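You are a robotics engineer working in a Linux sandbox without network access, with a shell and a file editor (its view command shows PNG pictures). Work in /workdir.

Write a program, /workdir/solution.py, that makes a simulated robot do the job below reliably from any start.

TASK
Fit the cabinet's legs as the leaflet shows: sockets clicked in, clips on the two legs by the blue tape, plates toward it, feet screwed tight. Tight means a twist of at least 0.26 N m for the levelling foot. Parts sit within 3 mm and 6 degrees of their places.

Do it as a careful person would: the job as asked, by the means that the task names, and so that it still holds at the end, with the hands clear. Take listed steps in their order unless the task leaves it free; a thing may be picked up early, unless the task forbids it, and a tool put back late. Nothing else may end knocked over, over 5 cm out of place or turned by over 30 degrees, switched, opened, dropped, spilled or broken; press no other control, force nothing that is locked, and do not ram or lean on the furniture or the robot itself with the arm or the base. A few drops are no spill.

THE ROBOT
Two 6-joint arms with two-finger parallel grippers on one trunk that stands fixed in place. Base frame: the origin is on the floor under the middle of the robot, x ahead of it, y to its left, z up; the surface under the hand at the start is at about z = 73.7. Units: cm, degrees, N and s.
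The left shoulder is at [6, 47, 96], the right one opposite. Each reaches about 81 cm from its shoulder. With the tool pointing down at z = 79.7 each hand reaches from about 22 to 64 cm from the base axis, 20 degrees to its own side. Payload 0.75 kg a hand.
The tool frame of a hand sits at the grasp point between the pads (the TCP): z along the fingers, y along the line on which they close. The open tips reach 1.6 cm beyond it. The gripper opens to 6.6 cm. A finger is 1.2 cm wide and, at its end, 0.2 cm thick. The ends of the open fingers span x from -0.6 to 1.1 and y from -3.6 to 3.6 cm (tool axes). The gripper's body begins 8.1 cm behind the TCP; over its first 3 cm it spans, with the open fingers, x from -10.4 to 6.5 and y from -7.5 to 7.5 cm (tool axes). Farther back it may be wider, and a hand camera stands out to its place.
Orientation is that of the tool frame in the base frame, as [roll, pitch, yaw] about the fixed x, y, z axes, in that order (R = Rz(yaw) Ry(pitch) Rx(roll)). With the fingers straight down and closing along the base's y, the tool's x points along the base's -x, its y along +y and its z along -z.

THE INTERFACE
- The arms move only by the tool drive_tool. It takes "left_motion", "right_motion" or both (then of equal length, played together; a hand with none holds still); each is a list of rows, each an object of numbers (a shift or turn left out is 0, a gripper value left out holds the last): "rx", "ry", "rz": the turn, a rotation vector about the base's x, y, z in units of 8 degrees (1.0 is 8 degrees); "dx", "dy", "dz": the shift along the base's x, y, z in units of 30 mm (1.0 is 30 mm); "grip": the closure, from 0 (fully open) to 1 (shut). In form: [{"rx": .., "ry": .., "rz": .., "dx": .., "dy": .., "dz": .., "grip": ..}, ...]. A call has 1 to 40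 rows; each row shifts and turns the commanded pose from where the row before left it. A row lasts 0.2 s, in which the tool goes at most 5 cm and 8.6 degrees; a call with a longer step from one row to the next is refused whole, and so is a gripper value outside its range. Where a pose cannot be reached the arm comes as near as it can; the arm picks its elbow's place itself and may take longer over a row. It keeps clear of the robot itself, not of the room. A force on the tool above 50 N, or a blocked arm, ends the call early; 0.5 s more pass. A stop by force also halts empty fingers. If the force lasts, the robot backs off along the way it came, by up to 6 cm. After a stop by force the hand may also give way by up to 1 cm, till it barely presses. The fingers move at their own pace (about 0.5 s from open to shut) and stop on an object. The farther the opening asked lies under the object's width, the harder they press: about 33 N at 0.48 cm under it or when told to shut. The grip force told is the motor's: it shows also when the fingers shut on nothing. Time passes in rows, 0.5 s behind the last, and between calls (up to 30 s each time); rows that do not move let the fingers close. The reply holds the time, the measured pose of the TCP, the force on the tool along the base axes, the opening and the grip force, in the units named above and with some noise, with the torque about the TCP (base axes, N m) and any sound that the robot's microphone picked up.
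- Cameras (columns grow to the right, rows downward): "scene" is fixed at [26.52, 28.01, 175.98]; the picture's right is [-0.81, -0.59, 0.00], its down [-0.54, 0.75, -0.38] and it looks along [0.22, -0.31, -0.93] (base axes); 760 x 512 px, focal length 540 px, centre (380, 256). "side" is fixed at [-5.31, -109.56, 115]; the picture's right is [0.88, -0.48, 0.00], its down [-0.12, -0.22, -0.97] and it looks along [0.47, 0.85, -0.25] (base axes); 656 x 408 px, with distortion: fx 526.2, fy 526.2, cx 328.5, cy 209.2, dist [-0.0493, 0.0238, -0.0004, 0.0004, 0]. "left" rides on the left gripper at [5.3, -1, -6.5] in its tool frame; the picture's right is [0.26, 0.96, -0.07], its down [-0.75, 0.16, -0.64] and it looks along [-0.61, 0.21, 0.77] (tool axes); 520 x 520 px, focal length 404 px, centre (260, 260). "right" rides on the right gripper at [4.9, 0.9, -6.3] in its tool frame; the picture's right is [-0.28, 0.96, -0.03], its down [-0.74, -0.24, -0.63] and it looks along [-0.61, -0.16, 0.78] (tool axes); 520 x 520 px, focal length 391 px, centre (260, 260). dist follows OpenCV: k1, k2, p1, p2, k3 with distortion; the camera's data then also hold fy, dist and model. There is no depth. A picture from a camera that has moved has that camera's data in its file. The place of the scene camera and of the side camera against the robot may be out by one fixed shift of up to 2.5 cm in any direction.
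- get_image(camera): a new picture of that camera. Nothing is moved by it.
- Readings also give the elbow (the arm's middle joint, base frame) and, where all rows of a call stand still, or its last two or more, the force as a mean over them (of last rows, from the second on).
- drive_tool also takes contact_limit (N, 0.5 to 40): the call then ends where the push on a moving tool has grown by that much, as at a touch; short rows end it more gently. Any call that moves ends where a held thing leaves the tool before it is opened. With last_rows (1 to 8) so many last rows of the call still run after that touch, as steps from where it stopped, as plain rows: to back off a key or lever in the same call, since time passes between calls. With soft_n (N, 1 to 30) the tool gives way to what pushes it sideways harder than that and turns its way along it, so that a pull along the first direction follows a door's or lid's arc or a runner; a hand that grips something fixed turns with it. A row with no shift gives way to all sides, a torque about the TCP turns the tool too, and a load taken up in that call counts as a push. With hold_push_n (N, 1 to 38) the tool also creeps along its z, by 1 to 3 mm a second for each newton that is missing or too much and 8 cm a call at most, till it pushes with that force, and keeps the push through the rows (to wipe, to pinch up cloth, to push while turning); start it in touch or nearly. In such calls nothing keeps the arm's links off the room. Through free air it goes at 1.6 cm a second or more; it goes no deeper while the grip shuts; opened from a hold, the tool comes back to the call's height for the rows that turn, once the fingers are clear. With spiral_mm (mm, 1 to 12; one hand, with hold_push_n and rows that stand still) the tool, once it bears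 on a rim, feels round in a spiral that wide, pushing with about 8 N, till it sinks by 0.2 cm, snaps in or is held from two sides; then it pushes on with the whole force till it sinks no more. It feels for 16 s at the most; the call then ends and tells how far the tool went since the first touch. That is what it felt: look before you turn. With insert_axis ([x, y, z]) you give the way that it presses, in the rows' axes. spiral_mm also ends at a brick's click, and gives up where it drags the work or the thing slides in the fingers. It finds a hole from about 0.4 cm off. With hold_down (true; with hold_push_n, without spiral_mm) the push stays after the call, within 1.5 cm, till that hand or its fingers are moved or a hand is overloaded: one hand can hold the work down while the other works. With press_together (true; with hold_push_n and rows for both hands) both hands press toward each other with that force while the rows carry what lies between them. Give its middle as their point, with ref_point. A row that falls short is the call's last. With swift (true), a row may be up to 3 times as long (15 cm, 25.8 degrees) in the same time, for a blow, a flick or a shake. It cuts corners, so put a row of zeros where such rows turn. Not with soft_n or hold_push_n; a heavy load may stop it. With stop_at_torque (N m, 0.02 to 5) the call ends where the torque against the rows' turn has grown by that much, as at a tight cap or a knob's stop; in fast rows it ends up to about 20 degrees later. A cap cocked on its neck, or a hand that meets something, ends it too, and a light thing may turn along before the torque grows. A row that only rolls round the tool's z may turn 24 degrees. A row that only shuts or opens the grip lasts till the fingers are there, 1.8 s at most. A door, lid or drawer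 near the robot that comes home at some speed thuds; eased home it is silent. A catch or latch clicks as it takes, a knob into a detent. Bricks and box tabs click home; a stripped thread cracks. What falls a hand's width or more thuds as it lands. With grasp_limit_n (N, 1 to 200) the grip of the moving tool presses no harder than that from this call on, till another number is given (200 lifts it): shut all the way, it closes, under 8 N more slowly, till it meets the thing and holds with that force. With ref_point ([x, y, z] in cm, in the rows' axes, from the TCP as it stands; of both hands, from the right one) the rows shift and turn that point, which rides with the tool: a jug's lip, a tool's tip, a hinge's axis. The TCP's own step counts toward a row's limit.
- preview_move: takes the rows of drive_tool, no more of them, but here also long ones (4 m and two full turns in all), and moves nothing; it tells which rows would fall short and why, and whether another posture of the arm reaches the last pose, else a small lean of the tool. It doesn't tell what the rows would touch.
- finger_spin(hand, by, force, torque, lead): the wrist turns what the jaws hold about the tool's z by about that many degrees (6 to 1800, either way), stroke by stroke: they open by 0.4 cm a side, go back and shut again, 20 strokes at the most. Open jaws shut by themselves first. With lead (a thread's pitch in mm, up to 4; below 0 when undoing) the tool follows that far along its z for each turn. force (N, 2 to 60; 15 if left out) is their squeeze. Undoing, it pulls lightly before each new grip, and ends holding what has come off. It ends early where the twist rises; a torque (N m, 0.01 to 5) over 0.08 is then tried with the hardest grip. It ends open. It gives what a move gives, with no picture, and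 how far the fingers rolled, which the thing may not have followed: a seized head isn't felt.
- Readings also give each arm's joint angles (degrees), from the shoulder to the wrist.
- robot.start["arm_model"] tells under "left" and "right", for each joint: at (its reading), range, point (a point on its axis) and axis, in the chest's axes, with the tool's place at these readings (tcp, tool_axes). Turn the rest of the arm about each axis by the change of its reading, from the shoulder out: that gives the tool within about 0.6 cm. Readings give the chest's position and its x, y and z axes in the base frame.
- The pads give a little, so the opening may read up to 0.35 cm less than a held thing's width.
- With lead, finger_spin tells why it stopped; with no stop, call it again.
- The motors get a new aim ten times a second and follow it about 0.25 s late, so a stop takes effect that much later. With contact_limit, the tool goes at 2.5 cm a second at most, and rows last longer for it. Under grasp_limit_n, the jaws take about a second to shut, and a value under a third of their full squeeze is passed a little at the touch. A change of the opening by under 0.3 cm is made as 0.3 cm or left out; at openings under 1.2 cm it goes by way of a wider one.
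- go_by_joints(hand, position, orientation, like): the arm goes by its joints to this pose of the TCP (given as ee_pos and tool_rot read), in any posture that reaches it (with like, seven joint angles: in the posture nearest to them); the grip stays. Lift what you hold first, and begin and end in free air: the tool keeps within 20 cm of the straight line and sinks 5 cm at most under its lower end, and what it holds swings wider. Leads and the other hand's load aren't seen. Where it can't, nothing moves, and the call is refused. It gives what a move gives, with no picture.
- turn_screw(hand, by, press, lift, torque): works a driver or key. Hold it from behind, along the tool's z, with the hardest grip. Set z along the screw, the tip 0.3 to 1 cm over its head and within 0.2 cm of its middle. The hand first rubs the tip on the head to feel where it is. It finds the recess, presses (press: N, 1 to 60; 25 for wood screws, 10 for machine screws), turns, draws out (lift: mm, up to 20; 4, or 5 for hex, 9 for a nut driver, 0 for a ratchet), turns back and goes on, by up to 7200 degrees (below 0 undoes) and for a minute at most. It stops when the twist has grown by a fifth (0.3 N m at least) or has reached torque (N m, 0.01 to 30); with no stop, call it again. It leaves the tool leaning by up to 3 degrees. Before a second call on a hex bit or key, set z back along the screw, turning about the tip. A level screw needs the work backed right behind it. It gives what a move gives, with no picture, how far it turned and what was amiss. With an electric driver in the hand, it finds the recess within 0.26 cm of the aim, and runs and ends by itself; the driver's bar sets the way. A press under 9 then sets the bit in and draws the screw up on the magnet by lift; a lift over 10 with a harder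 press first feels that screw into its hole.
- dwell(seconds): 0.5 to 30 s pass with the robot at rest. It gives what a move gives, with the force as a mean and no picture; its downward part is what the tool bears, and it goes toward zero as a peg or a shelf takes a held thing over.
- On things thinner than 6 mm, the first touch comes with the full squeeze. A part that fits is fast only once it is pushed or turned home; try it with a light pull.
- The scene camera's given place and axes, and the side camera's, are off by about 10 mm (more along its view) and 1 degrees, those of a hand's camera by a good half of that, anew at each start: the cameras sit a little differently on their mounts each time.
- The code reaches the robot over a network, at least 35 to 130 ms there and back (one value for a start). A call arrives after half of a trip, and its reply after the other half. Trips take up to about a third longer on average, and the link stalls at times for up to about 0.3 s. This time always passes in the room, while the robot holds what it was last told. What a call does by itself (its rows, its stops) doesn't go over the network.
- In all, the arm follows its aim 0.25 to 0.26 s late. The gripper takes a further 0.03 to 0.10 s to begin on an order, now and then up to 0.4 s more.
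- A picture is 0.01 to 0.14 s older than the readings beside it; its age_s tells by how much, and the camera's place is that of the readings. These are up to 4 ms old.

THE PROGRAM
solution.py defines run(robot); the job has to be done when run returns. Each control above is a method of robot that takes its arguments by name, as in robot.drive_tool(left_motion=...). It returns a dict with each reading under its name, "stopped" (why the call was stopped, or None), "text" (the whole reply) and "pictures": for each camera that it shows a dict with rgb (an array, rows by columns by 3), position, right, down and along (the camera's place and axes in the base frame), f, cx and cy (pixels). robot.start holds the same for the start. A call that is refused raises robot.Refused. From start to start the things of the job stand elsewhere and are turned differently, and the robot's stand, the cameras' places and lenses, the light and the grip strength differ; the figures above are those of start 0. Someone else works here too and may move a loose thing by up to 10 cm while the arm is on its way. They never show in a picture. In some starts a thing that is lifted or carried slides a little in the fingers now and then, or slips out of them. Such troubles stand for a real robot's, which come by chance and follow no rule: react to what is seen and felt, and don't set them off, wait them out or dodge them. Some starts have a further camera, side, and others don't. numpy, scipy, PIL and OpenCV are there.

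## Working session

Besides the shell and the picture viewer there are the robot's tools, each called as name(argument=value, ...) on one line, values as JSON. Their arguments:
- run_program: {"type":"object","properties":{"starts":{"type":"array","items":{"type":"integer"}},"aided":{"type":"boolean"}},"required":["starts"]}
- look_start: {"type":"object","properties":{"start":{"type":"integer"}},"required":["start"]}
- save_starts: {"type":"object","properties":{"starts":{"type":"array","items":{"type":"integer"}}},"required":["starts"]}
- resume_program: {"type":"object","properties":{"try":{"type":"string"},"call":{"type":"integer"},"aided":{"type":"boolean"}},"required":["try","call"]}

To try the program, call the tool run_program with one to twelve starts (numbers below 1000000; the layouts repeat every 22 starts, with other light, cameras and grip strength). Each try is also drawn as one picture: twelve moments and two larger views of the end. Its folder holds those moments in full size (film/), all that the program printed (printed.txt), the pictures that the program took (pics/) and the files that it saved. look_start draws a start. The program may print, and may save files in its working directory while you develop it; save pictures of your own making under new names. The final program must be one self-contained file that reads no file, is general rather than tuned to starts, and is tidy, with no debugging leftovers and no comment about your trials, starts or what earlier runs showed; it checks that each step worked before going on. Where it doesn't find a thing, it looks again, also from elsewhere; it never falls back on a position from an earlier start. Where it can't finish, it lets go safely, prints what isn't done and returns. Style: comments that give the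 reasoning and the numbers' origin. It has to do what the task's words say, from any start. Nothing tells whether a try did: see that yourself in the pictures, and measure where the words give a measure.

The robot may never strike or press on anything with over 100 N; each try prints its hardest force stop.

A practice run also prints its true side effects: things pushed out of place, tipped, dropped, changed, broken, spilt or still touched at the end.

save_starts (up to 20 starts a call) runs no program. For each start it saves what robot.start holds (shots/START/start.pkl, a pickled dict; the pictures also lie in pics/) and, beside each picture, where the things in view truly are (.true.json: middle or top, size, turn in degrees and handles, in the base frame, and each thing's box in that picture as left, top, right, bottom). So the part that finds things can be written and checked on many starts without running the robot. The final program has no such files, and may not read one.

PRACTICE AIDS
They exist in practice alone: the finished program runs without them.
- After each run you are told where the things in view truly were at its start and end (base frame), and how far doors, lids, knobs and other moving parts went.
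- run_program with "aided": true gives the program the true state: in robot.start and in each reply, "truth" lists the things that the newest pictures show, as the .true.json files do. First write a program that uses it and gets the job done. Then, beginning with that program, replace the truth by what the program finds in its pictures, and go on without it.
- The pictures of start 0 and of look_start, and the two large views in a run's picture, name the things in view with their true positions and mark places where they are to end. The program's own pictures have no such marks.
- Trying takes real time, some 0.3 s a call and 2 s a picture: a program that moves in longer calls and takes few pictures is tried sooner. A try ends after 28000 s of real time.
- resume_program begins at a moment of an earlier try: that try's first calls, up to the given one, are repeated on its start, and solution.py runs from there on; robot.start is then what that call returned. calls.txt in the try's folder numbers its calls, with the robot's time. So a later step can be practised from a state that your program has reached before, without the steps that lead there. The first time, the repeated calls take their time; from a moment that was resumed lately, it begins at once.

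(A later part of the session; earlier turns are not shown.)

```bash
cd /workdir && cat src/45_finding.py src/50_calibration.py src/60_bench.py
```

```text
# ---------------------------------------------------------------------------
# Finding things
# ---------------------------------------------------------------------------

TABLE_GUESS = 73.7  # from the robot's description; it only aims the first looks
WORK_AREA = (24.0, 82.0)  # in x: from the robot's own stand to the end of its reach
UPRIGHT_DOUBT = (1.0, 1.0, 0.15, 0.7, 0.7, 15.0)  # of a thing that stands on a known level


def likeness(view, thing):
    """The score of a thing's edges, or 0 if its colour is wrong for its kind."""
    points, ways, _, outer = outline(view, thing, 2.0)
    pixels, normals = view.lay(carry(thing.pose, points[outer]), ways[outer] @ thing.pose[:3, :3].T)
    hidden, pixel = view.mask(view.cover), view.pixel_size(thing.place)
    shown = ~view.read(hidden, pixels)
    if shown.sum() < 12:
        return 0.0
    around = np.median(view.read(view.sharp, (pixels - normals * (2 + 0.2 / pixel))[shown]), axis=0)
    if thing.shape.tint == DARK:
        inside = view.read(view.sharp, (pixels + normals * 0.6 / pixel)[shown]).mean(axis=1)
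        right = np.percentile(inside, 80) < 0.8 * around.mean()
    else:
        ring = carry(thing.pose, disc(1.9, thing.shape.height))
        right = np.median(view.read(view.rgb, view.project(ring))[:, 2]) > 0.75 * np.median(view.rgb[::8, ::8, 2])
    return float(scores(view, thing, np.zeros((1, 3)), blur_for(pixel), hidden)[0]) * right


def spot(view, thing, radius, count=3, others=(), doubt=UPRIGHT_DOUBT):
    """Upright things of this kind, on this level, within about radius: (likeness, thing), the best first."""
    hidden, pixel = view.mask(view.cover), view.pixel_size(thing.place)
    blur, tile = blur_for(pixel), min(radius, max(3.0, 30 * pixel))
    # An outline changes with the side that it is seen from, so it is drawn anew for each tile.
    tiles = [thing.at(shifted(thing.pose, middle)) for middle in grid(radius + tile - 0.01, 2 * tile)]
    tiles = [t for t in tiles if WORK_AREA[0] - tile < t.place[0] < WORK_AREA[1] + tile
             and np.all(np.abs(view.project(t.place) - view.centre) < view.size / 2 + 2 * tile / pixel)]
    turns = {"socket": range(-45, 45, 9), "clip": range(0, 360, 8), "foot": range(0, 22, 3)}.get(thing.kind, [0])
    found = []
    for pose in peaks(view, tiles, grid(tile + blur * pixel, 1.2 * blur * pixel), blur, hidden, count):
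        guesses = [thing.at(turned(pose, pose[:3, 3], turn)) for turn in turns]
        pose = (peaks(view, guesses, grid(0.3, 0.1), blur, hidden, 1) or [pose])[0]
        reaches = (10, 6, 4, 3) if pixel < 0.1 else (3, 2, 2)
        fit = Fit(view, thing.at(pose), doubt, reaches, [o for o in others if norm(o.place - pose[:3, 3]) > 3])
        if fit.support > 0.55 and WORK_AREA[0] < fit.thing.place[0] < WORK_AREA[1]:
            found.append((likeness(view, fit.thing), fit.thing))
    return sorted((pair for pair in found if pair[0] > 0.0), key=lambda pair: -pair[0])


def quarter_turns(seen, known):
    """A socket's square hole leaves a quarter turn open; this is the turn that brings it nearest to the known."""
    turn = yaw_of(known.pose) - yaw_of(seen.pose)
    return turn - wrap(turn, 90)


def find_panel(view, panel, radius, turn, doubt, others=()):
    """The best fit of the panel if it may be radius and turn away from its pose."""
    hidden = view.mask(view.cover + [body for other in others for body in other.bodies])
    guesses = [panel.at(turned(panel.pose, panel.place, angle)) for angle in np.arange(-turn, turn + 0.1, 3.0)]
    fits = [Fit(view, panel.at(pose), doubt, (26, 18, 12, 8, 5, 3, 3), others)
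            for pose in peaks(view, guesses, grid(radius, 0.5), 5.0, hidden, 8) + [panel.pose]]
    return max(fits, key=lambda fit: (fit.support - 0.5) * fit.count)


def panel_by_its_tape(view):
    """The panel's rough pose and scale in the scene picture, or None. Each blue patch is tried as its tape."""
    level = TABLE_GUESS + PANEL[2]
    blueness = view.sharp @ TINTS[BLUE] / (view.sharp.mean(axis=2) + BLACK)
    _, labels, stats, _ = cv2.connectedComponentsWithStats((blueness > np.median(blueness) + 0.25).astype(np.uint8))
    shape, hidden, fits = make_shapes(1.0)["panel"], view.mask([]), []
    eye = view.pose[:3, 3]
    for label in np.argsort(-stats[1:, cv2.CC_STAT_AREA])[:5] + 1:
        patch = view.on_level(np.argwhere(labels == label)[:, ::-1], level)
        middle = patch.mean(axis=0)
        yaw = heading(np.linalg.svd(patch - middle, full_matrices=False)[2][0])
        # A larger panel looks as a nearer one does.
        guesses = [Thing(shape, upright(eye + (middle - eye) / scale, yaw + turn) @ frame([0, PANEL[1] - 0.8, 0]))
                   for scale in np.arange(0.86, 1.15, 0.02) for turn in (-2, 0, 2, 178, 180, 182)]
        slides = np.arange(-15, 15.1, 0.5)[:, None] * toward(yaw)  # a part of the tape may be hidden
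        fits += [Fit(view, Thing(shape, pose), (3, 3, 5, 0.7, 0.7, 3), (6, 4, 3, 2))
                 for pose in peaks(view, guesses, slides, 2.0, hidden, 1)]
    best = max(fits, key=lambda fit: fit.support * fit.count, default=None)
    if best is None or best.support < 0.55:
        return None
    scale = (eye[2] - level) / (eye[2] - best.pose[2, 3])
    return upright(eye + (best.thing.place - eye) * scale, yaw_of(best.pose)), scale


def table_edge(view, level, panel):
    """The table's near edge, as a frame whose x points onto the table.

    It is the first long straight edge with plain table behind it; floor boards run the same way,
    but show nearer. If there is none, the edge is taken to be right at the panel."""
    corners = slab(panel.pose, *PANEL[:2] * panel.shape.scale)
    lengthwise = np.arange(-40, 40.1, 0.5)[:, None] * [0, 1, 0]
    logs, hidden, lines = np.log(view.sharp + BLACK), view.mask([corners], 4), []
    for yaw in np.arange(-16, 16.1, 0.4):
        ahead = (corners @ toward(yaw)).min() - np.arange(-2.4, 20, 0.2)
        pixels = view.project((lengthwise + ahead[:, None, None] * [1, 0, 0]) @ rot_z(yaw).T + UP * level)
        colours = cv2.remap(logs, *pixels.astype(np.float32).transpose(2, 0, 1), cv2.INTER_LINEAR)
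        steps = np.minimum(np.abs(colours[2:] - colours[:-2]).max(axis=2) / 0.12, 1) ** 2
        plain = (1 - steps) * ~view.read(hidden, pixels[1:-1])
        shares = (steps[8:] * plain[4:-4] * plain[2:-6] * plain[:-8]).mean(axis=1)
        lines += [(share, place, yaw) for share, place in zip(shares, ahead[9:]) if share > 0.3]
    if not lines:
        return upright([corners[:, 0].min(), 0, level], 0)
    clearest = max(lines)[0]
    farthest = max(place for share, place, _ in lines if share > 0.7 * clearest)
    _, place, yaw = max(line for line in lines if line[1] > farthest - 1.0)
    return upright(toward(yaw) * place + UP * level, yaw)


def find_block(view, block, parts, others):
    """The wooden block that these parts stand in, or that was last seen at this pose; or None."""
    hidden = view.mask(view.cover + [body for other in others for body in other.bodies])
    poses = [block.pose]
    if parts:
        middle = [*np.median([part.place[:2] for part in parts], axis=0), block.place[2]]
        guesses = [block.at(upright(middle, yaw)) for yaw in range(0, 180, 4)]
        for radius in (2, 13):  # a full block has its parts evenly round its middle
            poses += peaks(view, guesses, grid(radius, 0.6), 2.0, hidden, 3)
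    # The socket block is only 1 cm longer than wide, so the quarter turn is tried again at full sharpness.
    blocks = [Fit(view, block.at(turned(pose, pose[:3, 3], turn)), (1, 1, 0.1, 0.1, 0.1, 4), (4, 3, 2, 2), others).thing
              for pose in poses for turn in (0, 90)]
    marks = [scores(view, block, np.zeros((1, 3)), 1.0, hidden)[0] for block in blocks]
    filled = [np.mean([block.outside(part.place) < -2 for part in parts] or 0) for block in blocks]
    best = int(np.argmax(np.add(marks, np.multiply(filled, 0.3))))
    log("  block", block.kind, marks[best], filled[best])  #DEV
    return blocks[best] if marks[best] + 0.3 * filled[best] > 0.5 else None


# ---------------------------------------------------------------------------
# Calibration. The hands truly lie degrees from where they are read, and the parts have under 1 mm
# of play. So each hand looks at the panel from many sides, and one fit finds the arms' errors,
# the panel's pose and the scale of the kit.
# ---------------------------------------------------------------------------

# The spread of an arm's errors: six joint zeros, the camera's seat, the arm's base (shift, turn).
ARM_DOUBT = np.array([1, 1, 1, 3, 3, 2] + [0.5] * 3 + [0.6] * 3 + [0.5] * 3 + [0.8] * 3)
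# Each look: the point of the panel (toward the arm's side, toward the back), the hand's turn from
# outward, its lean, the camera's distance. Wide turns and leans tell the wrist's errors apart.
LOOKS = [(2, 0, 0, 0, 42), (8, -2, 0, 0, 30), (9, 0, 60, 0, 28), (9, -4, 130, 0, 26), (9, 0, -60, 0, 28),
         (9, -4, -130, 0, 26), (10, -6, 0, -12, 24), (0, 0, 0, 30, 34), (9, 4, 35, 25, 28), (9, 4, -35, 25, 28)]


def look_pose(arm, panel, look):
    across, back, turn, lean, distance = look
    target = carry(panel.pose, [-np.sign(arm.shoulder[1]) * across, back, 0])
    pose = arm.looking(leaning(arm.outward(target) + turn, lean), target, distance)
    pose[2, 3] = max(pose[2, 3], panel.place[2] + 16)  # over the legs in their block, whatever the errors
    while arm.slack(pose) < 1.5:
        pose = shifted(pose, -0.5 * toward(arm.outward(pose[:3, 3])))
    return pose


class Calibration:
    def __init__(self, arms, pose, scale):
        self.arms, self.sights = arms, []
        self.first = np.r_[np.zeros(36), pose[:3, 3], yaw_of(pose), scale]
        self.doubt = np.r_[ARM_DOUBT, ARM_DOUBT, 4, 4, 2, 3, 0.03]
        self.values = self.first

    @property
    def panel(self):
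        return Thing(make_shapes(self.values[40])["panel"], upright(self.values[36:39], self.values[39]))

    def add(self, arm, view, fit):
        """Takes in a sight of the panel, as sure as its fit, but no surer than an arm repeats itself."""
        spread = inv(fit.weight + 0.01 * np.eye(6)) + np.diag([0.03] * 3 + [0.05] * 3) ** 2
        self.sights.append((arm, arm.q, inv(view.pose) @ fit.pose, fit.thing.shape.scale,
                            np.linalg.cholesky(inv(spread)).T))
        self.values = least_squares(self.misses, self.values, x_scale=self.doubt, loss="soft_l1", f_scale=3.0,
                                    max_nfev=12).x
        self.misses(self.values)

    def misses(self, values):
        """Sets the arms to these values and tells how badly the sights then agree."""
        for arm, errors in zip(self.arms, values[:36].reshape(2, 18)):
            arm.zero, arm.mount = errors[:6], arm.bracket @ from_six(errors[6:12])
            arm.base = frame(arm.shoulder) @ from_six(errors[12:]) @ frame(-arm.shoulder)
        panel, misses = upright(values[36:39], values[39]), [(values - self.first) / self.doubt]
        for arm, q, seen, scale, weight in self.sights:
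            seen = frame(seen[:3, 3] * values[40] / scale, seen[:3, :3])
            misses.append(weight @ to_six(inv(arm.base @ arm.forward(q + arm.zero) @ arm.mount @ seen) @ panel))
        return np.concatenate(misses)


# ---------------------------------------------------------------------------
# The bench: what is where, and the looks that keep this true
# ---------------------------------------------------------------------------

STEPS = ("socket", "leg", "clip", "foot")  # the leaflet's order
# The least likeness in the scene picture, where clutter reaches 0.7 (0.4 for the clip's thin outline).
SURE = {"socket": 0.78, "leg": 0.72, "clip": 0.42, "foot": 0.8}
PANEL_DOUBT = (1.0, 1.0, 0.3, 0.3, 0.3, 3.0)


class Bench:
    def __init__(self, robot):
        self.link = Link(robot)
        self.arms = [Arm(self.link, side) for side in ("left", "right")]
        self.shapes, self.panel, self.edge, self.scene_pose = None, None, None, None
        self.blocks, self.loose = {}, []
        self.fitted = {corner: {} for corner in CORNERS}  # by kind, with poses in the panel's frame

    @property
    def scale(self):
        return self.panel.shape.scale

    @property
    def table(self):
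        return self.panel.place[2] - PANEL[2] * self.scale

    @property
    def boards(self):
        return [self.panel] + list(self.blocks.values())

    def stack(self, corner):
        return {kind: thing.at(self.panel.pose @ thing.pose) for kind, thing in self.fitted[corner].items()}

    def parts(self, but_near=None):
        """All parts on the bench, or those that don't stand at the given point."""
        parts = self.loose + [thing for corner in CORNERS for thing in self.stack(corner).values()]
        return [part for part in parts if but_near is None or norm((part.place - but_near)[:2]) > 2.5]

    def arm_for(self, corner):
        return self.arms["right" in corner]

    def seat(self, kind, corner):
        """Where a part belongs, in the panel's frame."""
        height = {"socket": 0, "foot": self.shapes["socket"].height + self.shapes["leg"].height}
        return frame(np.array(CORNERS[corner]) * self.scale + UP * height.get(kind, self.shapes["socket"].height))

    def standing(self, kind, place, yaw):
        """A loose part upright at this place: in its block, or else on its stem."""
        board = next((board for board in self.boards if board.outside(place) < 0), None)
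        sunk = board is not None and board.kind == HOMES.get(kind)
        level = (board.place[2] if board else self.table) + (0 if sunk else self.shapes[kind].stem)
        return Thing(self.shapes[kind], upright([*place[:2], level], yaw), sunk)

    # Getting about

    def travel(self, arm, goal, grip=None):
        """Goes up, over everything near the way, and down to the goal, with the other arm out of the way."""
        for other in self.arms:
            if other is not arm and norm(other.tool[:3, 3] - self.rest(other)[:3, 3]) > 6:
                self.fly(other, self.rest(other))
        self.fly(arm, goal, grip)

    def fly(self, arm, goal, grip=None):
        here = arm.tool
        way = np.linspace(here[:2, 3], goal[:2, 3], 30)
        tops = [part.top[2] for part in self.parts() if norm(way - part.place[:2], axis=1).min() < 11]
        hang = norm(carry(arm.load.pose, -UP * arm.load.shape.stem)) if arm.load else 2.0
        level = max(tops + [TABLE_GUESS + 4]) + hang + 2.5
        if norm(way[-1] - way[0]) < 1.5:
            level = 0
        first, last = (arm.eased(raised(pose, max(level - pose[2, 3], 0))) for pose in (here, goal))
        arm.move(*arm.sweep(first, last), arm.eased(goal), pace=3.5 if arm.load else 4.3, grip=grip)

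    @staticmethod
    def rest(arm):
        """Before its own shoulder, where it hides nothing from the scene camera."""
        return frame(arm.shoulder + [19, np.sign(arm.shoulder[1]) * 4, 5], DOWN)

    def park(self):
        for arm in self.arms:
            if arm.command is None:
                arm.back_off(3.0)
            if norm(arm.tool[:3, 3] - self.rest(arm)[:3, 3]) > 3:
                self.fly(arm, self.rest(arm))

    # Looking

    def view(self, arm, margin=0.06):
        return View(self.link.picture(arm.side), arm.tool @ arm.mount, finger_bodies(arm.tool, arm.gap, margin))

    def calibrate(self):
        self.park()
        picture = self.link.picture("scene")
        scene = View(picture, camera_pose(picture))
        rough = panel_by_its_tape(scene)
        if rough is None:
            raise Trouble("the panel isn't to be seen")
        calibration = Calibration(self.arms, *rough)
        calibration.misses(calibration.values)
        for arm in self.arms:
            sights = 0
            for look in LOOKS:
                self.travel(arm, look_pose(arm, calibration.panel, look), OPENING)
                view = self.view(arm, 0.7)
                radius, turn = (10, 9) if sights == 0 else (5, 6)
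                fit = find_panel(view, calibration.panel, radius, turn, (4, 4, 3, 4, 4, 5))
                log("cal", arm.side, look, fit, to_six(inv(calibration.panel.pose) @ fit.pose))  #DEV
                if fit.support > 0.85 and fit.count > 70:
                    calibration.add(arm, view, fit)
                    sights += 1
            if sights < 6:
                raise Trouble(f"the {arm.side} hand can't make out the panel")
        log("calibrated", calibration.values, calibration.misses(calibration.values)[41:].std())  #DEV
        if calibration.misses(calibration.values).std() > 3:
            raise Trouble("the looks at the panel disagree")
        self.panel = calibration.panel
        self.shapes = make_shapes(self.scale)
        # With the panel known, the scene camera's own error shows.
        eye = scene.pose[:3, 3]
        pose = frame(eye + (rough[0][:3, 3] - eye) * self.scale / rough[1], rough[0][:3, :3])
        fit = Fit(scene, self.panel.at(pose), (3, 3, 3, 1, 1, 1), (4, 3, 2, 2))
        self.scene_pose = self.panel.pose @ inv(fit.pose) @ scene.pose

    def note_panel(self, pose):
        pose = upright([*pose[:2, 3], self.panel.place[2]], yaw_of(pose))
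        for part in self.loose:
            if self.panel.outside(part.place) < 0:
                part.pose = pose @ inv(self.panel.pose) @ part.pose
        self.panel = self.panel.at(pose)

    def survey(self):
        """Finds the panel, the blocks and all loose parts anew, in the scene picture."""
        self.park()
        view = View(self.link.picture("scene"), self.scene_pose)
        known, self.loose = [part for part in self.loose if part.kind == "socket"], []
        fit = Fit(view, self.panel, PANEL_DOUBT, (4, 3, 2), self.parts())
        rough = panel_by_its_tape(view) if fit.support < 0.8 else None
        if rough:
            self.note_panel(rough[0])
            fit = Fit(view, self.panel, PANEL_DOUBT, (8, 5, 3, 2), self.parts())
        if fit.support < 0.6:
            raise Trouble("the panel isn't to be seen")
        self.note_panel(fit.pose)
        if self.edge is None:
            self.edge = table_edge(view, self.table, self.panel)
        found = []
        for kind in ("socket", "clip", "leg", "foot"):  # a socket's hole is like a leg, a clip like a foot
            level = self.table + (BOARDS[HOMES[kind]][2] * self.scale if kind in HOMES else 0)
            for mark, thing in spot(view, Thing(self.shapes[kind], frame([np.mean(WORK_AREA), 0, level])), 66, 12):
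                taken = any(norm((other.place - thing.place)[:2]) < 3.5 for other in found + self.parts())
                behind = view.read(view.mask([b for part in self.parts() for b in part.bodies]), view.project(thing.top))
                if mark > SURE[kind] and not taken and not behind and carry(inv(self.edge), thing.place)[0] > -2:
                    found.append(thing)
        for name in set(HOMES.values()):
            unseen = Thing(self.shapes[name], frame(UP * (self.table + BOARDS[name][2] * self.scale)))
            inside = [part for part in found if HOMES.get(part.kind) == name and self.panel.outside(part.place) > 0]
            block = find_block(view, self.blocks.pop(name, unseen), inside, found)
            if block:
                self.blocks[name] = block
        for thing in found:
            pixel, yaw = view.project(thing.top)[None], yaw_of(thing.pose)
            part = self.standing(thing.kind, thing.place, yaw)
            if part.sunk:
                yaw = yaw_of(self.blocks[HOMES[thing.kind]].pose)
            elif part.kind == "socket" and known:
                yaw += quarter_turns(part, min(known, key=lambda other: norm(other.place - part.place)))
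            self.loose.append(self.standing(thing.kind, view.on_level(pixel, part.top[2])[0], yaw))
        log("survey", self.edge[0, 3], yaw_of(self.edge), *self.boards, *self.loose)  #DEV

    def see_panel(self, view, others=()):
        """The panel's pose just as this view has it, so with the view's own small errors."""
        others = self.parts() + list(others)
        fit = Fit(view, self.panel, PANEL_DOUBT, (14, 8, 5, 3, 3), others)
        if fit.support < 0.8 and fit.count >= 12:
            fit = find_panel(view, self.panel, 3, 6, PANEL_DOUBT, others)
        log("  panel", fit, to_six(inv(self.panel.pose) @ fit.pose))  #DEV
        if fit.support < 0.7 and fit.count >= 12:
            raise Trouble("the panel isn't where it was")
        # From near by, little of its edge shows; but the sockets on it tell as much.
        pose, weight, pull = fit.pose, fit.weight + np.diag(1 / np.square(PANEL_DOUBT)), np.zeros(6)
        for stack in self.fitted.values():
            if "socket" in stack:
                socket = stack["socket"].at(pose @ stack["socket"].pose)
                rest = [other for other in others if other.kind != "socket" or norm(other.place - socket.place) > 4]
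                fit = Fit(view, socket, PANEL_DOUBT, (14, 8, 5, 3, 3), rest, about=pose)
                if fit.support > 0.75:
                    weight = weight + fit.weight
                    pull += fit.weight @ to_six(inv(pose) @ fit.pose @ inv(stack["socket"].pose))
        pose = pose @ from_six(np.linalg.solve(weight, pull))
        log("  fused", np.linalg.solve(weight, pull), self.panel.at(pose))  #DEV
        self.note_panel(pose)
        return pose

    def look_with_load(self, arm, tool, target):
        """Goes near the tool pose, to where the load doesn't hide the target, and sees the load and the panel.

        A dark load shows well only with the bare panel behind it."""
        view, best = View(self.link.robot.start["pictures"][arm.side], tool), (-np.inf, None)
        bodies = [body for part in self.parts() for body in part.bodies]
        ahead = unit(np.cross(tool[:3, 1], UP))
        for forward, sideways, height in itertools.product((-6, -3, 0, 3), (-8, -5.5, -3, 0, 3, 5.5, 8), (3, 6, 9)):
            pose = shifted(tool, ahead * forward + tool[:3, 1] * sideways + UP * height)
            load = arm.load.at(pose @ arm.load.pose)
            view.pose = pose @ arm.mount
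            hidden = view.mask(finger_bodies(pose, arm.gap, 0.1) + load.bodies, 6)
            worth = -view.read(hidden, view.project(target + disc(2.4, 0))).mean()
            if load.shape.tint == DARK:
                pixels = view.project(carry(load.pose, disc(2.0, -load.shape.stem)))
                off_panel = self.panel.outside(view.on_level(pixels, self.panel.place[2])) > 0
                worth -= 2 * np.mean(off_panel | view.read(view.mask(bodies), pixels))
            worth -= 0.03 * norm([forward, sideways, height]) + max(1 - arm.slack(pose), 0)
            best = max(best, (worth, pose), key=lambda pair: pair[0])
        self.travel(arm, best[1])
        self.check_load(arm)
        view = self.view(arm)
        self.see_load(arm, view)
        return view, self.see_panel(view)

    @staticmethod
    def check_load(arm):
        if arm.gap < 0.8:
            kind, arm.load = arm.load.kind, None
            raise Trouble(f"the {kind} slipped out of the fingers")

    def see_load(self, arm, view):
        """Finds how the part lies in the fingers, where it may have slid or swung."""
        load = arm.load.at(arm.tool @ arm.load.pose)
        up, across = load.pose[:3, 2], arm.tool[:3, 1]
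        ahead = unit(np.cross(across, up))
        grip = frame(carry(load.pose, UP * GRIPS[load.kind][0] * self.scale), np.c_[ahead, np.cross(up, ahead), up])
        doubt = (0.3, 0.15, 0.3, 1.5, 4.0, 25.0 if load.kind == "leg" else 3.0)
        turns = range(-45, 45, 15) if load.kind == "leg" else [0]  # a leg's turn only shows at its tenon

        def best_fit(poses):
            return max((Fit(view, load.at(pose @ upright((0, 0, 0), turn)), doubt, (12, 8, 5, 3, 3),
                            about=pose @ inv(load.pose) @ grip) for pose in poses for turn in turns),
                       key=lambda fit: fit.closeness)

        fit = best_fit([load.pose])
        if fit.support < 0.85:
            swung = [load.at(grip @ frame(axes=rot_y(angle)) @ inv(grip) @ load.pose) for angle in range(-24, 25, 4)]
            slides = grid(1.5, 0.1) @ np.array([ahead, up, across])
            poses = [pose for guess in swung for pose in peaks(view, [guess], slides, 3.5, view.mask(view.cover), 1)]
            fit = max(fit, best_fit(poses or [load.pose]), key=lambda fit: fit.closeness)
        log("  load", fit, to_six(inv(grip) @ fit.pose @ inv(load.pose) @ grip), fit.thing)  #DEV
        if fit.support < 0.6:
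            raise Trouble(f"the {load.kind} can't be made out in the fingers")
        arm.load = load.at(inv(arm.tool) @ fit.pose)
        view.cover += fit.thing.bodies
```

```bash
cd /workdir && cat src/70_handling.py
```

```text
# ---------------------------------------------------------------------------
# Handling the parts
# ---------------------------------------------------------------------------

# Heights on each kind: where the pads should bear, and how low the fingertips may come
# (clear of the socket's flange, and of what the clip and the foot lie on).
GRIPS = {"socket": (1.75, 0.75), "leg": (5.7, 4.2), "clip": (1.05, 0.35), "foot": (0.95, 0.3)}
LEEWAY = 2.0  # how much wider than a part the fingers open
# The push (N) that tries whether a part has found its hole, and how far it then sinks at least;
# on the rim it reads 0.25 at most. The socket's pegs are tight, and the foot soon meets its thread.
ENTRY = {"socket": (16.0, 0.35), "leg": (9.0, 0.38), "clip": (8.0, 0.35), "foot": (7.0, 0.2)}
LEANS = np.arange(0.0, 46.0, 4.0)
AZIMUTHS = np.arange(-180.0, 180.0, 10.0)
ATTITUDES = np.array([frame(axes=leaning(azimuth, lean)) for lean in LEANS for azimuth in AZIMUTHS])


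def grasps(thing, attitudes=ATTITUDES):
    """Tool poses that hold an upright part. The fingers always close level, so a lean doesn't tip it."""
    bearing, lowest = np.array(GRIPS[thing.kind]) * thing.shape.scale
    poses, fingers = attitudes.copy(), attitudes[..., :3, 2]
    beyond = (bearing - lowest - 0.6 * norm(fingers[..., :2], axis=-1)) / -fingers[..., 2]
    poses[..., :3, 3] = carry(thing.pose, UP * bearing) + fingers * (beyond - FINGER_REACH)[..., None]
    return poses


def hand_points(opening):
    """Points on the hand's underside: the fingers, the cross that its body forms, the camera."""
    half, points = opening / 2, []
    for share in np.linspace(0, 1, 12):
        finger = oblong(-0.6 - 1.2 * share, 0.6 + 1.4 * share, half, half + 0.3 + 3.9 * share, 1.8 - 9.9 * share)
        points += [finger, finger * [1, -1, 1]]
    body = [oblong(-4, 4, -7.5, 7.5, -8.1), oblong(-10.4, 6.5, -2.5, 2.5, -8.1), oblong(4, 6.8, -2.3, 2.3, -5.4)]
    return np.vstack(points + [along(face, 1.2)[0] for face in body])


def alike(thing, step=None):
    """The poses in which the part would sit just the same."""
    period = step or thing.shape.period or 15
    return np.array([thing.pose @ upright((0, 0, 0), turn) for turn in range(0, 360, period)])


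class Hands(Bench):
    # Planning

    def room(self, pose, part):
        """How far the open hand, at this pose on the part, stays from everything else."""
        points = carry(pose, hand_points(min(part.shape.waist + LEEWAY, OPENING)))
        gaps = [np.maximum(norm((points - other.place)[:, :2], axis=1) - other.shape.radius, points[:, 2] - other.top[2])
                for other in self.parts(but_near=part.place)]
        gaps += [np.maximum(board.outside(points), points[:, 2] - board.place[2])
                 for board in self.boards if board.outside(part.place) > 0]
        return min([gap.min() for gap in gaps] + [9.0])

    def grasp_costs(self, arm, part, goal=None):
        """All grasps of the part, and their strain at the pick and, if there is one, at the goal."""
        poses = grasps(part)
        lift = frame(UP * 2.5)  # the way out of a hole or into one must be in reach, too
        costs = arm.strain(lift @ poses)
        if part.kind == "clip":  # the fingers must miss the plate
            costs += np.where(np.abs(poses[:, :3, 1] @ part.pose[:3, 1]) < 0.45,
                              3 * (poses[:, :3, 1] @ part.pose[:3, 1]) ** 2, np.inf)
        if part.kind == "leg":  # from a plumb hand the camera can't see the tenon
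            costs[poses[:, 2, 2] < -np.cos(np.radians(11))] = np.inf
        if goal is not None:
            lift = frame(UP * (self.way_in(part.kind) + 0.5))
            costs += 1.5 * arm.strain((lift @ alike(goal) @ inv(part.pose))[:, None] @ poses).min(axis=0)
        return poses, costs

    def best_grasp(self, arm, part, goal=None):
        """(cost, tool pose) of the easiest grasp that has room; the cost is infinite if there is none."""
        poses, costs = self.grasp_costs(arm, part, goal)
        best = np.inf, None
        for i in np.argsort(costs):
            if costs[i] >= best[0]:
                break
            room = self.room(poses[i], part)
            cost = costs[i] + 4 * max(1.0 - room, 0)
            if room > 0.1 and cost < best[0]:
                best = cost, poses[i]
        return best

    def way_in(self, kind):
        """How far a part sinks from its first touch to its seat."""
        return self.shapes["leg"].height if kind == "clip" else self.shapes[kind].stem

    def tool_for(self, arm, goal, step=None):
        """The easiest tool pose that brings the load to the goal, or to a pose that is as good."""
        poses = alike(goal, step) @ inv(arm.load.pose)
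        costs = arm.strain(frame(UP * 0.5) @ poses, 140, spare=0)
        if np.isinf(costs.min()):
            raise Trouble(f"the {goal.kind} can't be brought there as it is held")
        return poses[costs.argmin()]

    # Picking and setting down

    def close_look(self, arm, part, grasp):
        """Looks at a loose part from just over its grasp; if it isn't there, from higher up."""
        for distance, radius in ((12.5, 1.5), (30.0, 13.0)):
            pose = arm.looking(grasp[:3, :3], (part.place + part.top) / 2, distance + part.shape.height / 2)
            self.travel(arm, raised(pose, max(part.top[2] + 3.5 - pose[2, 3], 0)), OPENING)
            view, others = self.view(arm), self.parts(but_near=part.place)
            seen = [thing for mark, thing in spot(view, part, radius, 1 if radius < 2 else 5, others)
                    if mark > SURE[part.kind] - 0.15]
            if seen:
                thing = min(seen, key=lambda thing: norm(thing.place - part.place))
                if radius > 2 and part.sunk:
                    break  # its block has been moved, with all the others in it
                if part.kind == "socket":
                    thing.pose = thing.pose @ upright((0, 0, 0), quarter_turns(thing, part))
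                log("  look", thing.place - part.place, thing)  #DEV
                return thing, radius < 2
        raise Trouble(f"the {part.kind} isn't where it was")

    def take_hold(self, arm, part, grasp):
        """From above the part: down round it, and shut."""
        above = raised(grasp, part.shape.height - GRIPS[part.kind][1] * self.scale + 0.8)
        arm.move(above, pace=2.5, grip=part.shape.waist + LEEWAY)
        arm.settle(above, 0.15, tries=3)
        arm.move(grasp, pace=1.0)
        arm.settle(grasp, 0.07, tries=4)
        if norm(arm.tool[:3, 3] - grasp[:3, 3]) > 0.5:
            raise Trouble(f"the fingers don't get round the {part.kind}")
        self.shut_on(arm, part)

    def shut_on(self, arm, part):
        arm.set_grip(0)
        if not self.holds(arm, part):
            arm.set_grip(OPENING)
            raise Trouble(f"the fingers missed the {part.kind}")

    @staticmethod
    def holds(arm, part):
        return -0.55 < arm.gap - part.shape.waist < 0.25  # the pads give by up to 0.35

    def pick(self, arm, part, goal=None):
        for _ in range(4):
            grasp = self.best_grasp(arm, part, goal)[1]
            if grasp is None:
                break
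            seen, near = self.close_look(arm, part, grasp)
            moved = self.standing(part.kind, seen.place, yaw_of(seen.pose))
            turn = abs(wrap(yaw_of(seen.pose) - yaw_of(part.pose))) if part.kind == "clip" else 0
            part.pose, part.sunk = (seen.pose, part.sunk) if near else (moved.pose, moved.sunk)
            grasp = grasps(part, grasp)
            if near and turn < 8 and arm.slack(raised(grasp, 2.5)) > 0:
                log("  grasp", arm, grasp)  #DEV
                self.take_hold(arm, part, grasp)
                self.loose.remove(part)
                pose = inv(arm.tool) @ part.pose
                pose[1, 3] -= carry(pose, UP * GRIPS[part.kind][0] * self.scale)[1]  # the fingers centre it
                arm.load = Thing(part.shape, pose, sunk=False)
                arm.relax()
                arm.move(raised(arm.tool, 2.5), pace=0.6)
                self.check_load(arm)
                return
        raise Trouble(f"the {arm.side} hand can't get at the {part.kind}")

    def let_go(self, arm, part):
        arm.relax()
        here = arm.tool
        arm.set_grip(part.shape.waist + LEEWAY - 0.5)
        arm.load = None
        arm.move(raised(here, 3.0), arm.eased(raised(here, 6.0)), pace=1.5)

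    def set_down(self, arm, pose, step=None):
        """Stands the load on its stem."""
        goal = arm.load.at(pose)
        self.look_with_load(arm, self.tool_for(arm, goal, step), goal.place - UP * goal.shape.stem)
        tool = self.tool_for(arm, goal, step)
        arm.move(raised(tool, 2.0), raised(tool, 0.4), pace=2.0)
        arm.settle(raised(tool, 0.4), 0.1, tries=3)
        arm.move(raised(tool, -0.1), pace=0.2)
        arm.push(raised(tool, -0.1), 2.0)
        log("  down", arm, tool)  #DEV
        here = arm.tool @ arm.load.pose
        part = self.standing(goal.kind, here[:3, 3], yaw_of(here))
        self.loose.append(part)
        self.let_go(arm, part)
        return part

    def hand_over(self, giver, part, taker, goal):
        """Stands a part on the panel where, and turned so that, the taker can best bring it to the goal."""
        self.pick(giver, part)
        return self.set_down(giver, self.best_stand(giver, taker, goal), 360 if part.shape.period else None)

    def best_stand(self, giver, taker, goal):
        kind, best = giver.load.kind, (np.inf, None)
        for spot_on_panel in itertools.product((-5, -2.5, 0, 2.5, 5), (-10, -7, -3, 1, 5), [0]):
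            place = carry(self.panel.pose, np.array(spot_on_panel) * self.scale)
            if any(norm((part.place - place)[:2]) < 8 for part in self.parts()):
                continue
            stands = alike(self.standing(kind, place, yaw_of(self.panel.pose)), 15)
            tools = stands @ inv(giver.load.pose)
            # Nearer the front, the print is behind the part, and a part that topples may fall off the table.
            costs = giver.strain(frame(UP * 1.0) @ tools) + 0.5 * (spot_on_panel[1] < -5)
            for i in np.argsort(costs)[:8]:
                part = giver.load.at(stands[i])
                if costs[i] < best[0]:
                    cost = costs[i] + self.grasp_costs(taker, part, goal)[1].min()
                    if cost < best[0] and self.room(tools[i], part) > 1.0:
                        best = min(best, (costs[i] + self.best_grasp(taker, part, goal)[0], stands[i]),
                                   key=lambda pair: pair[0])
        if best[1] is None:
            raise Trouble(f"there is no place to stand the {kind}")
        return best[1]

    # Fitting

    def aim_load(self, arm, corner):
        """The tool pose at which the load first touches its hole. Both are taken from one picture,
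        so that what is left of the arm's errors drops out."""
        kind = arm.load.kind
        mouth = raised(self.seat(kind, corner), self.way_in(kind))
        goal = arm.load.at(self.panel.pose @ mouth)
        view, panel = self.look_with_load(arm, self.tool_for(arm, goal), goal.place - UP * goal.shape.stem)
        goal = upright(carry(panel, mouth[:3, 3]), yaw_of(panel))
        if kind in ("clip", "foot"):  # a leg has some play in its socket
            leg = self.fitted[corner]["leg"].at(panel @ self.seat("leg", corner))
            others = [part for part in self.parts() if part.kind != "leg"]
            fit = Fit(view, leg, (0.05, 0.05, 0.03, 1.5, 1.5, 0.1), others=others)
            log("  leg top", fit, fit.thing.top - leg.top)  #DEV
            if fit.support > 0.6:
                goal = shifted(goal, fit.thing.top - leg.top)
        return self.tool_for(arm, arm.load.at(goal))

    @staticmethod
    def sunk_by(arm, touch):
        """How far the load has gone down since the tool had the pose of the first touch."""
        return (carry(touch, arm.load.place) - carry(arm.tool, arm.load.place))[2]

    @staticmethod
    def wiggle(arm, pose, radius, twist, force):
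        """Bears down while the load goes once round a small circle and twists to and fro."""
        centre = carry(pose, arm.load.place)
        circle = [turned(shifted(pose, toward(angle) * radius), centre, twist * toward(3 * angle)[1])
                  for angle in range(0, 421, 30)]
        arm.play(arm.track(circle + [pose], force))

    def feel_in(self, arm, touch):
        """Sets the load on its hole and slides it in growing circles until it sinks. Tells whether it did.

        It slides under 4 N: more would drag the loose panel or swing the part in the fingers."""
        force, depth = ENTRY[arm.load.kind]
        arm.move(raised(touch, 2.0), raised(touch, 0.35), pace=2.0)
        arm.settle(raised(touch, 0.35), 0.05, carry(arm.load.pose, -UP * arm.load.shape.stem))
        arm.move(raised(touch, -0.05), pace=0.2)
        log("  touch", arm, touch)  #DEV
        for radius in (0.0, 0.08, 0.16, 0.24, 0.32):
            if radius:
                self.wiggle(arm, raised(touch, -self.sunk_by(arm, touch)), radius, 14 * radius, 3.5)
            arm.push(raised(touch, -self.sunk_by(arm, touch)), force)
            log("  circle", radius, arm, touch)  #DEV
            if self.sunk_by(arm, touch) > depth:
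                return True
        return False

    def press_home(self, arm, touch):
        """Pushes the entered load down to its seat; sockets and clips until they click."""
        kind, way, force = arm.load.kind, self.way_in(arm.load.kind), 3.0
        # A part that binds would throw the soft arm sideways, so the aim is never far ahead of it.
        while kind != "socket" and force < 16 and (before := self.sunk_by(arm, touch)) < way - 0.4:
            arm.move(raised(touch, -before - (0.5 if before < 3.5 else 0.8)), pace=0.5)
            if self.sunk_by(arm, touch) < before + 0.12:
                force += 1.5
                self.wiggle(arm, raised(touch, -before - 0.1), 0.1, 6.0 if kind == "clip" else 2.0, force)
            log("  down", force, arm, touch)  #DEV
        # The socket's snap takes up to 32 N, and the joints' friction reads as some newtons more.
        for force in range(18, 70, 5) if kind == "socket" else (4, 9):
            if self.clicked() or arm.reading("force")[2] > 39:
                break
            arm.push(frame(arm.tool[:3, 3] - UP * 0.05, touch[:3, :3]), force)
            log("  press", force, arm, raised(touch, -way), self.link.heard)  #DEV
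        return self.clicked() or self.sunk_by(arm, touch) > way - (0.12 if kind == "socket" else 0.3)

    def clicked(self):
        return any(sound in self.link.heard for sound in ("snap", "click"))

    def check_seat(self, arm, kind, corner):
        """Looks at a fitted part from above and returns how far it is off its seat, in the panel's frame."""
        view = self.view(arm)
        part = Thing(self.shapes[kind], self.panel.pose @ self.seat(kind, corner))
        panel = self.see_panel(view, [part])
        part.pose = panel @ self.seat(kind, corner)
        others = [other for other in self.parts() if other.kind != kind or norm(other.place - part.place) > 3]
        fit = Fit(view, part, (0.2, 0.2, 0.5, 1.5, 1.5, 6.0), (14, 8, 5, 3, 3), others)
        off = to_six(inv(part.pose) @ fit.pose)
        log("  seat", fit, off, fit.thing)  #DEV
        return off if fit.support > 0.55 else np.full(6, np.inf)

    def enter(self, arm, corner):
        """Gets the load's end into its hole, and returns the tool's pose at the first touch."""
        for count in range(3):
            if count == 2 and arm.load.kind == "socket":  # its pegs are hidden, and may lie the other way
                arm.load.pose = arm.load.pose @ upright((0, 0, 0), 90)
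            touch = self.aim_load(arm, corner)
            self.link.heard = ""
            if self.feel_in(arm, touch):
                return touch
            arm.relax()
            arm.move(raised(touch, 1.5), pace=0.6)
        raise Trouble(f"the {arm.load.kind} doesn't go in")
```

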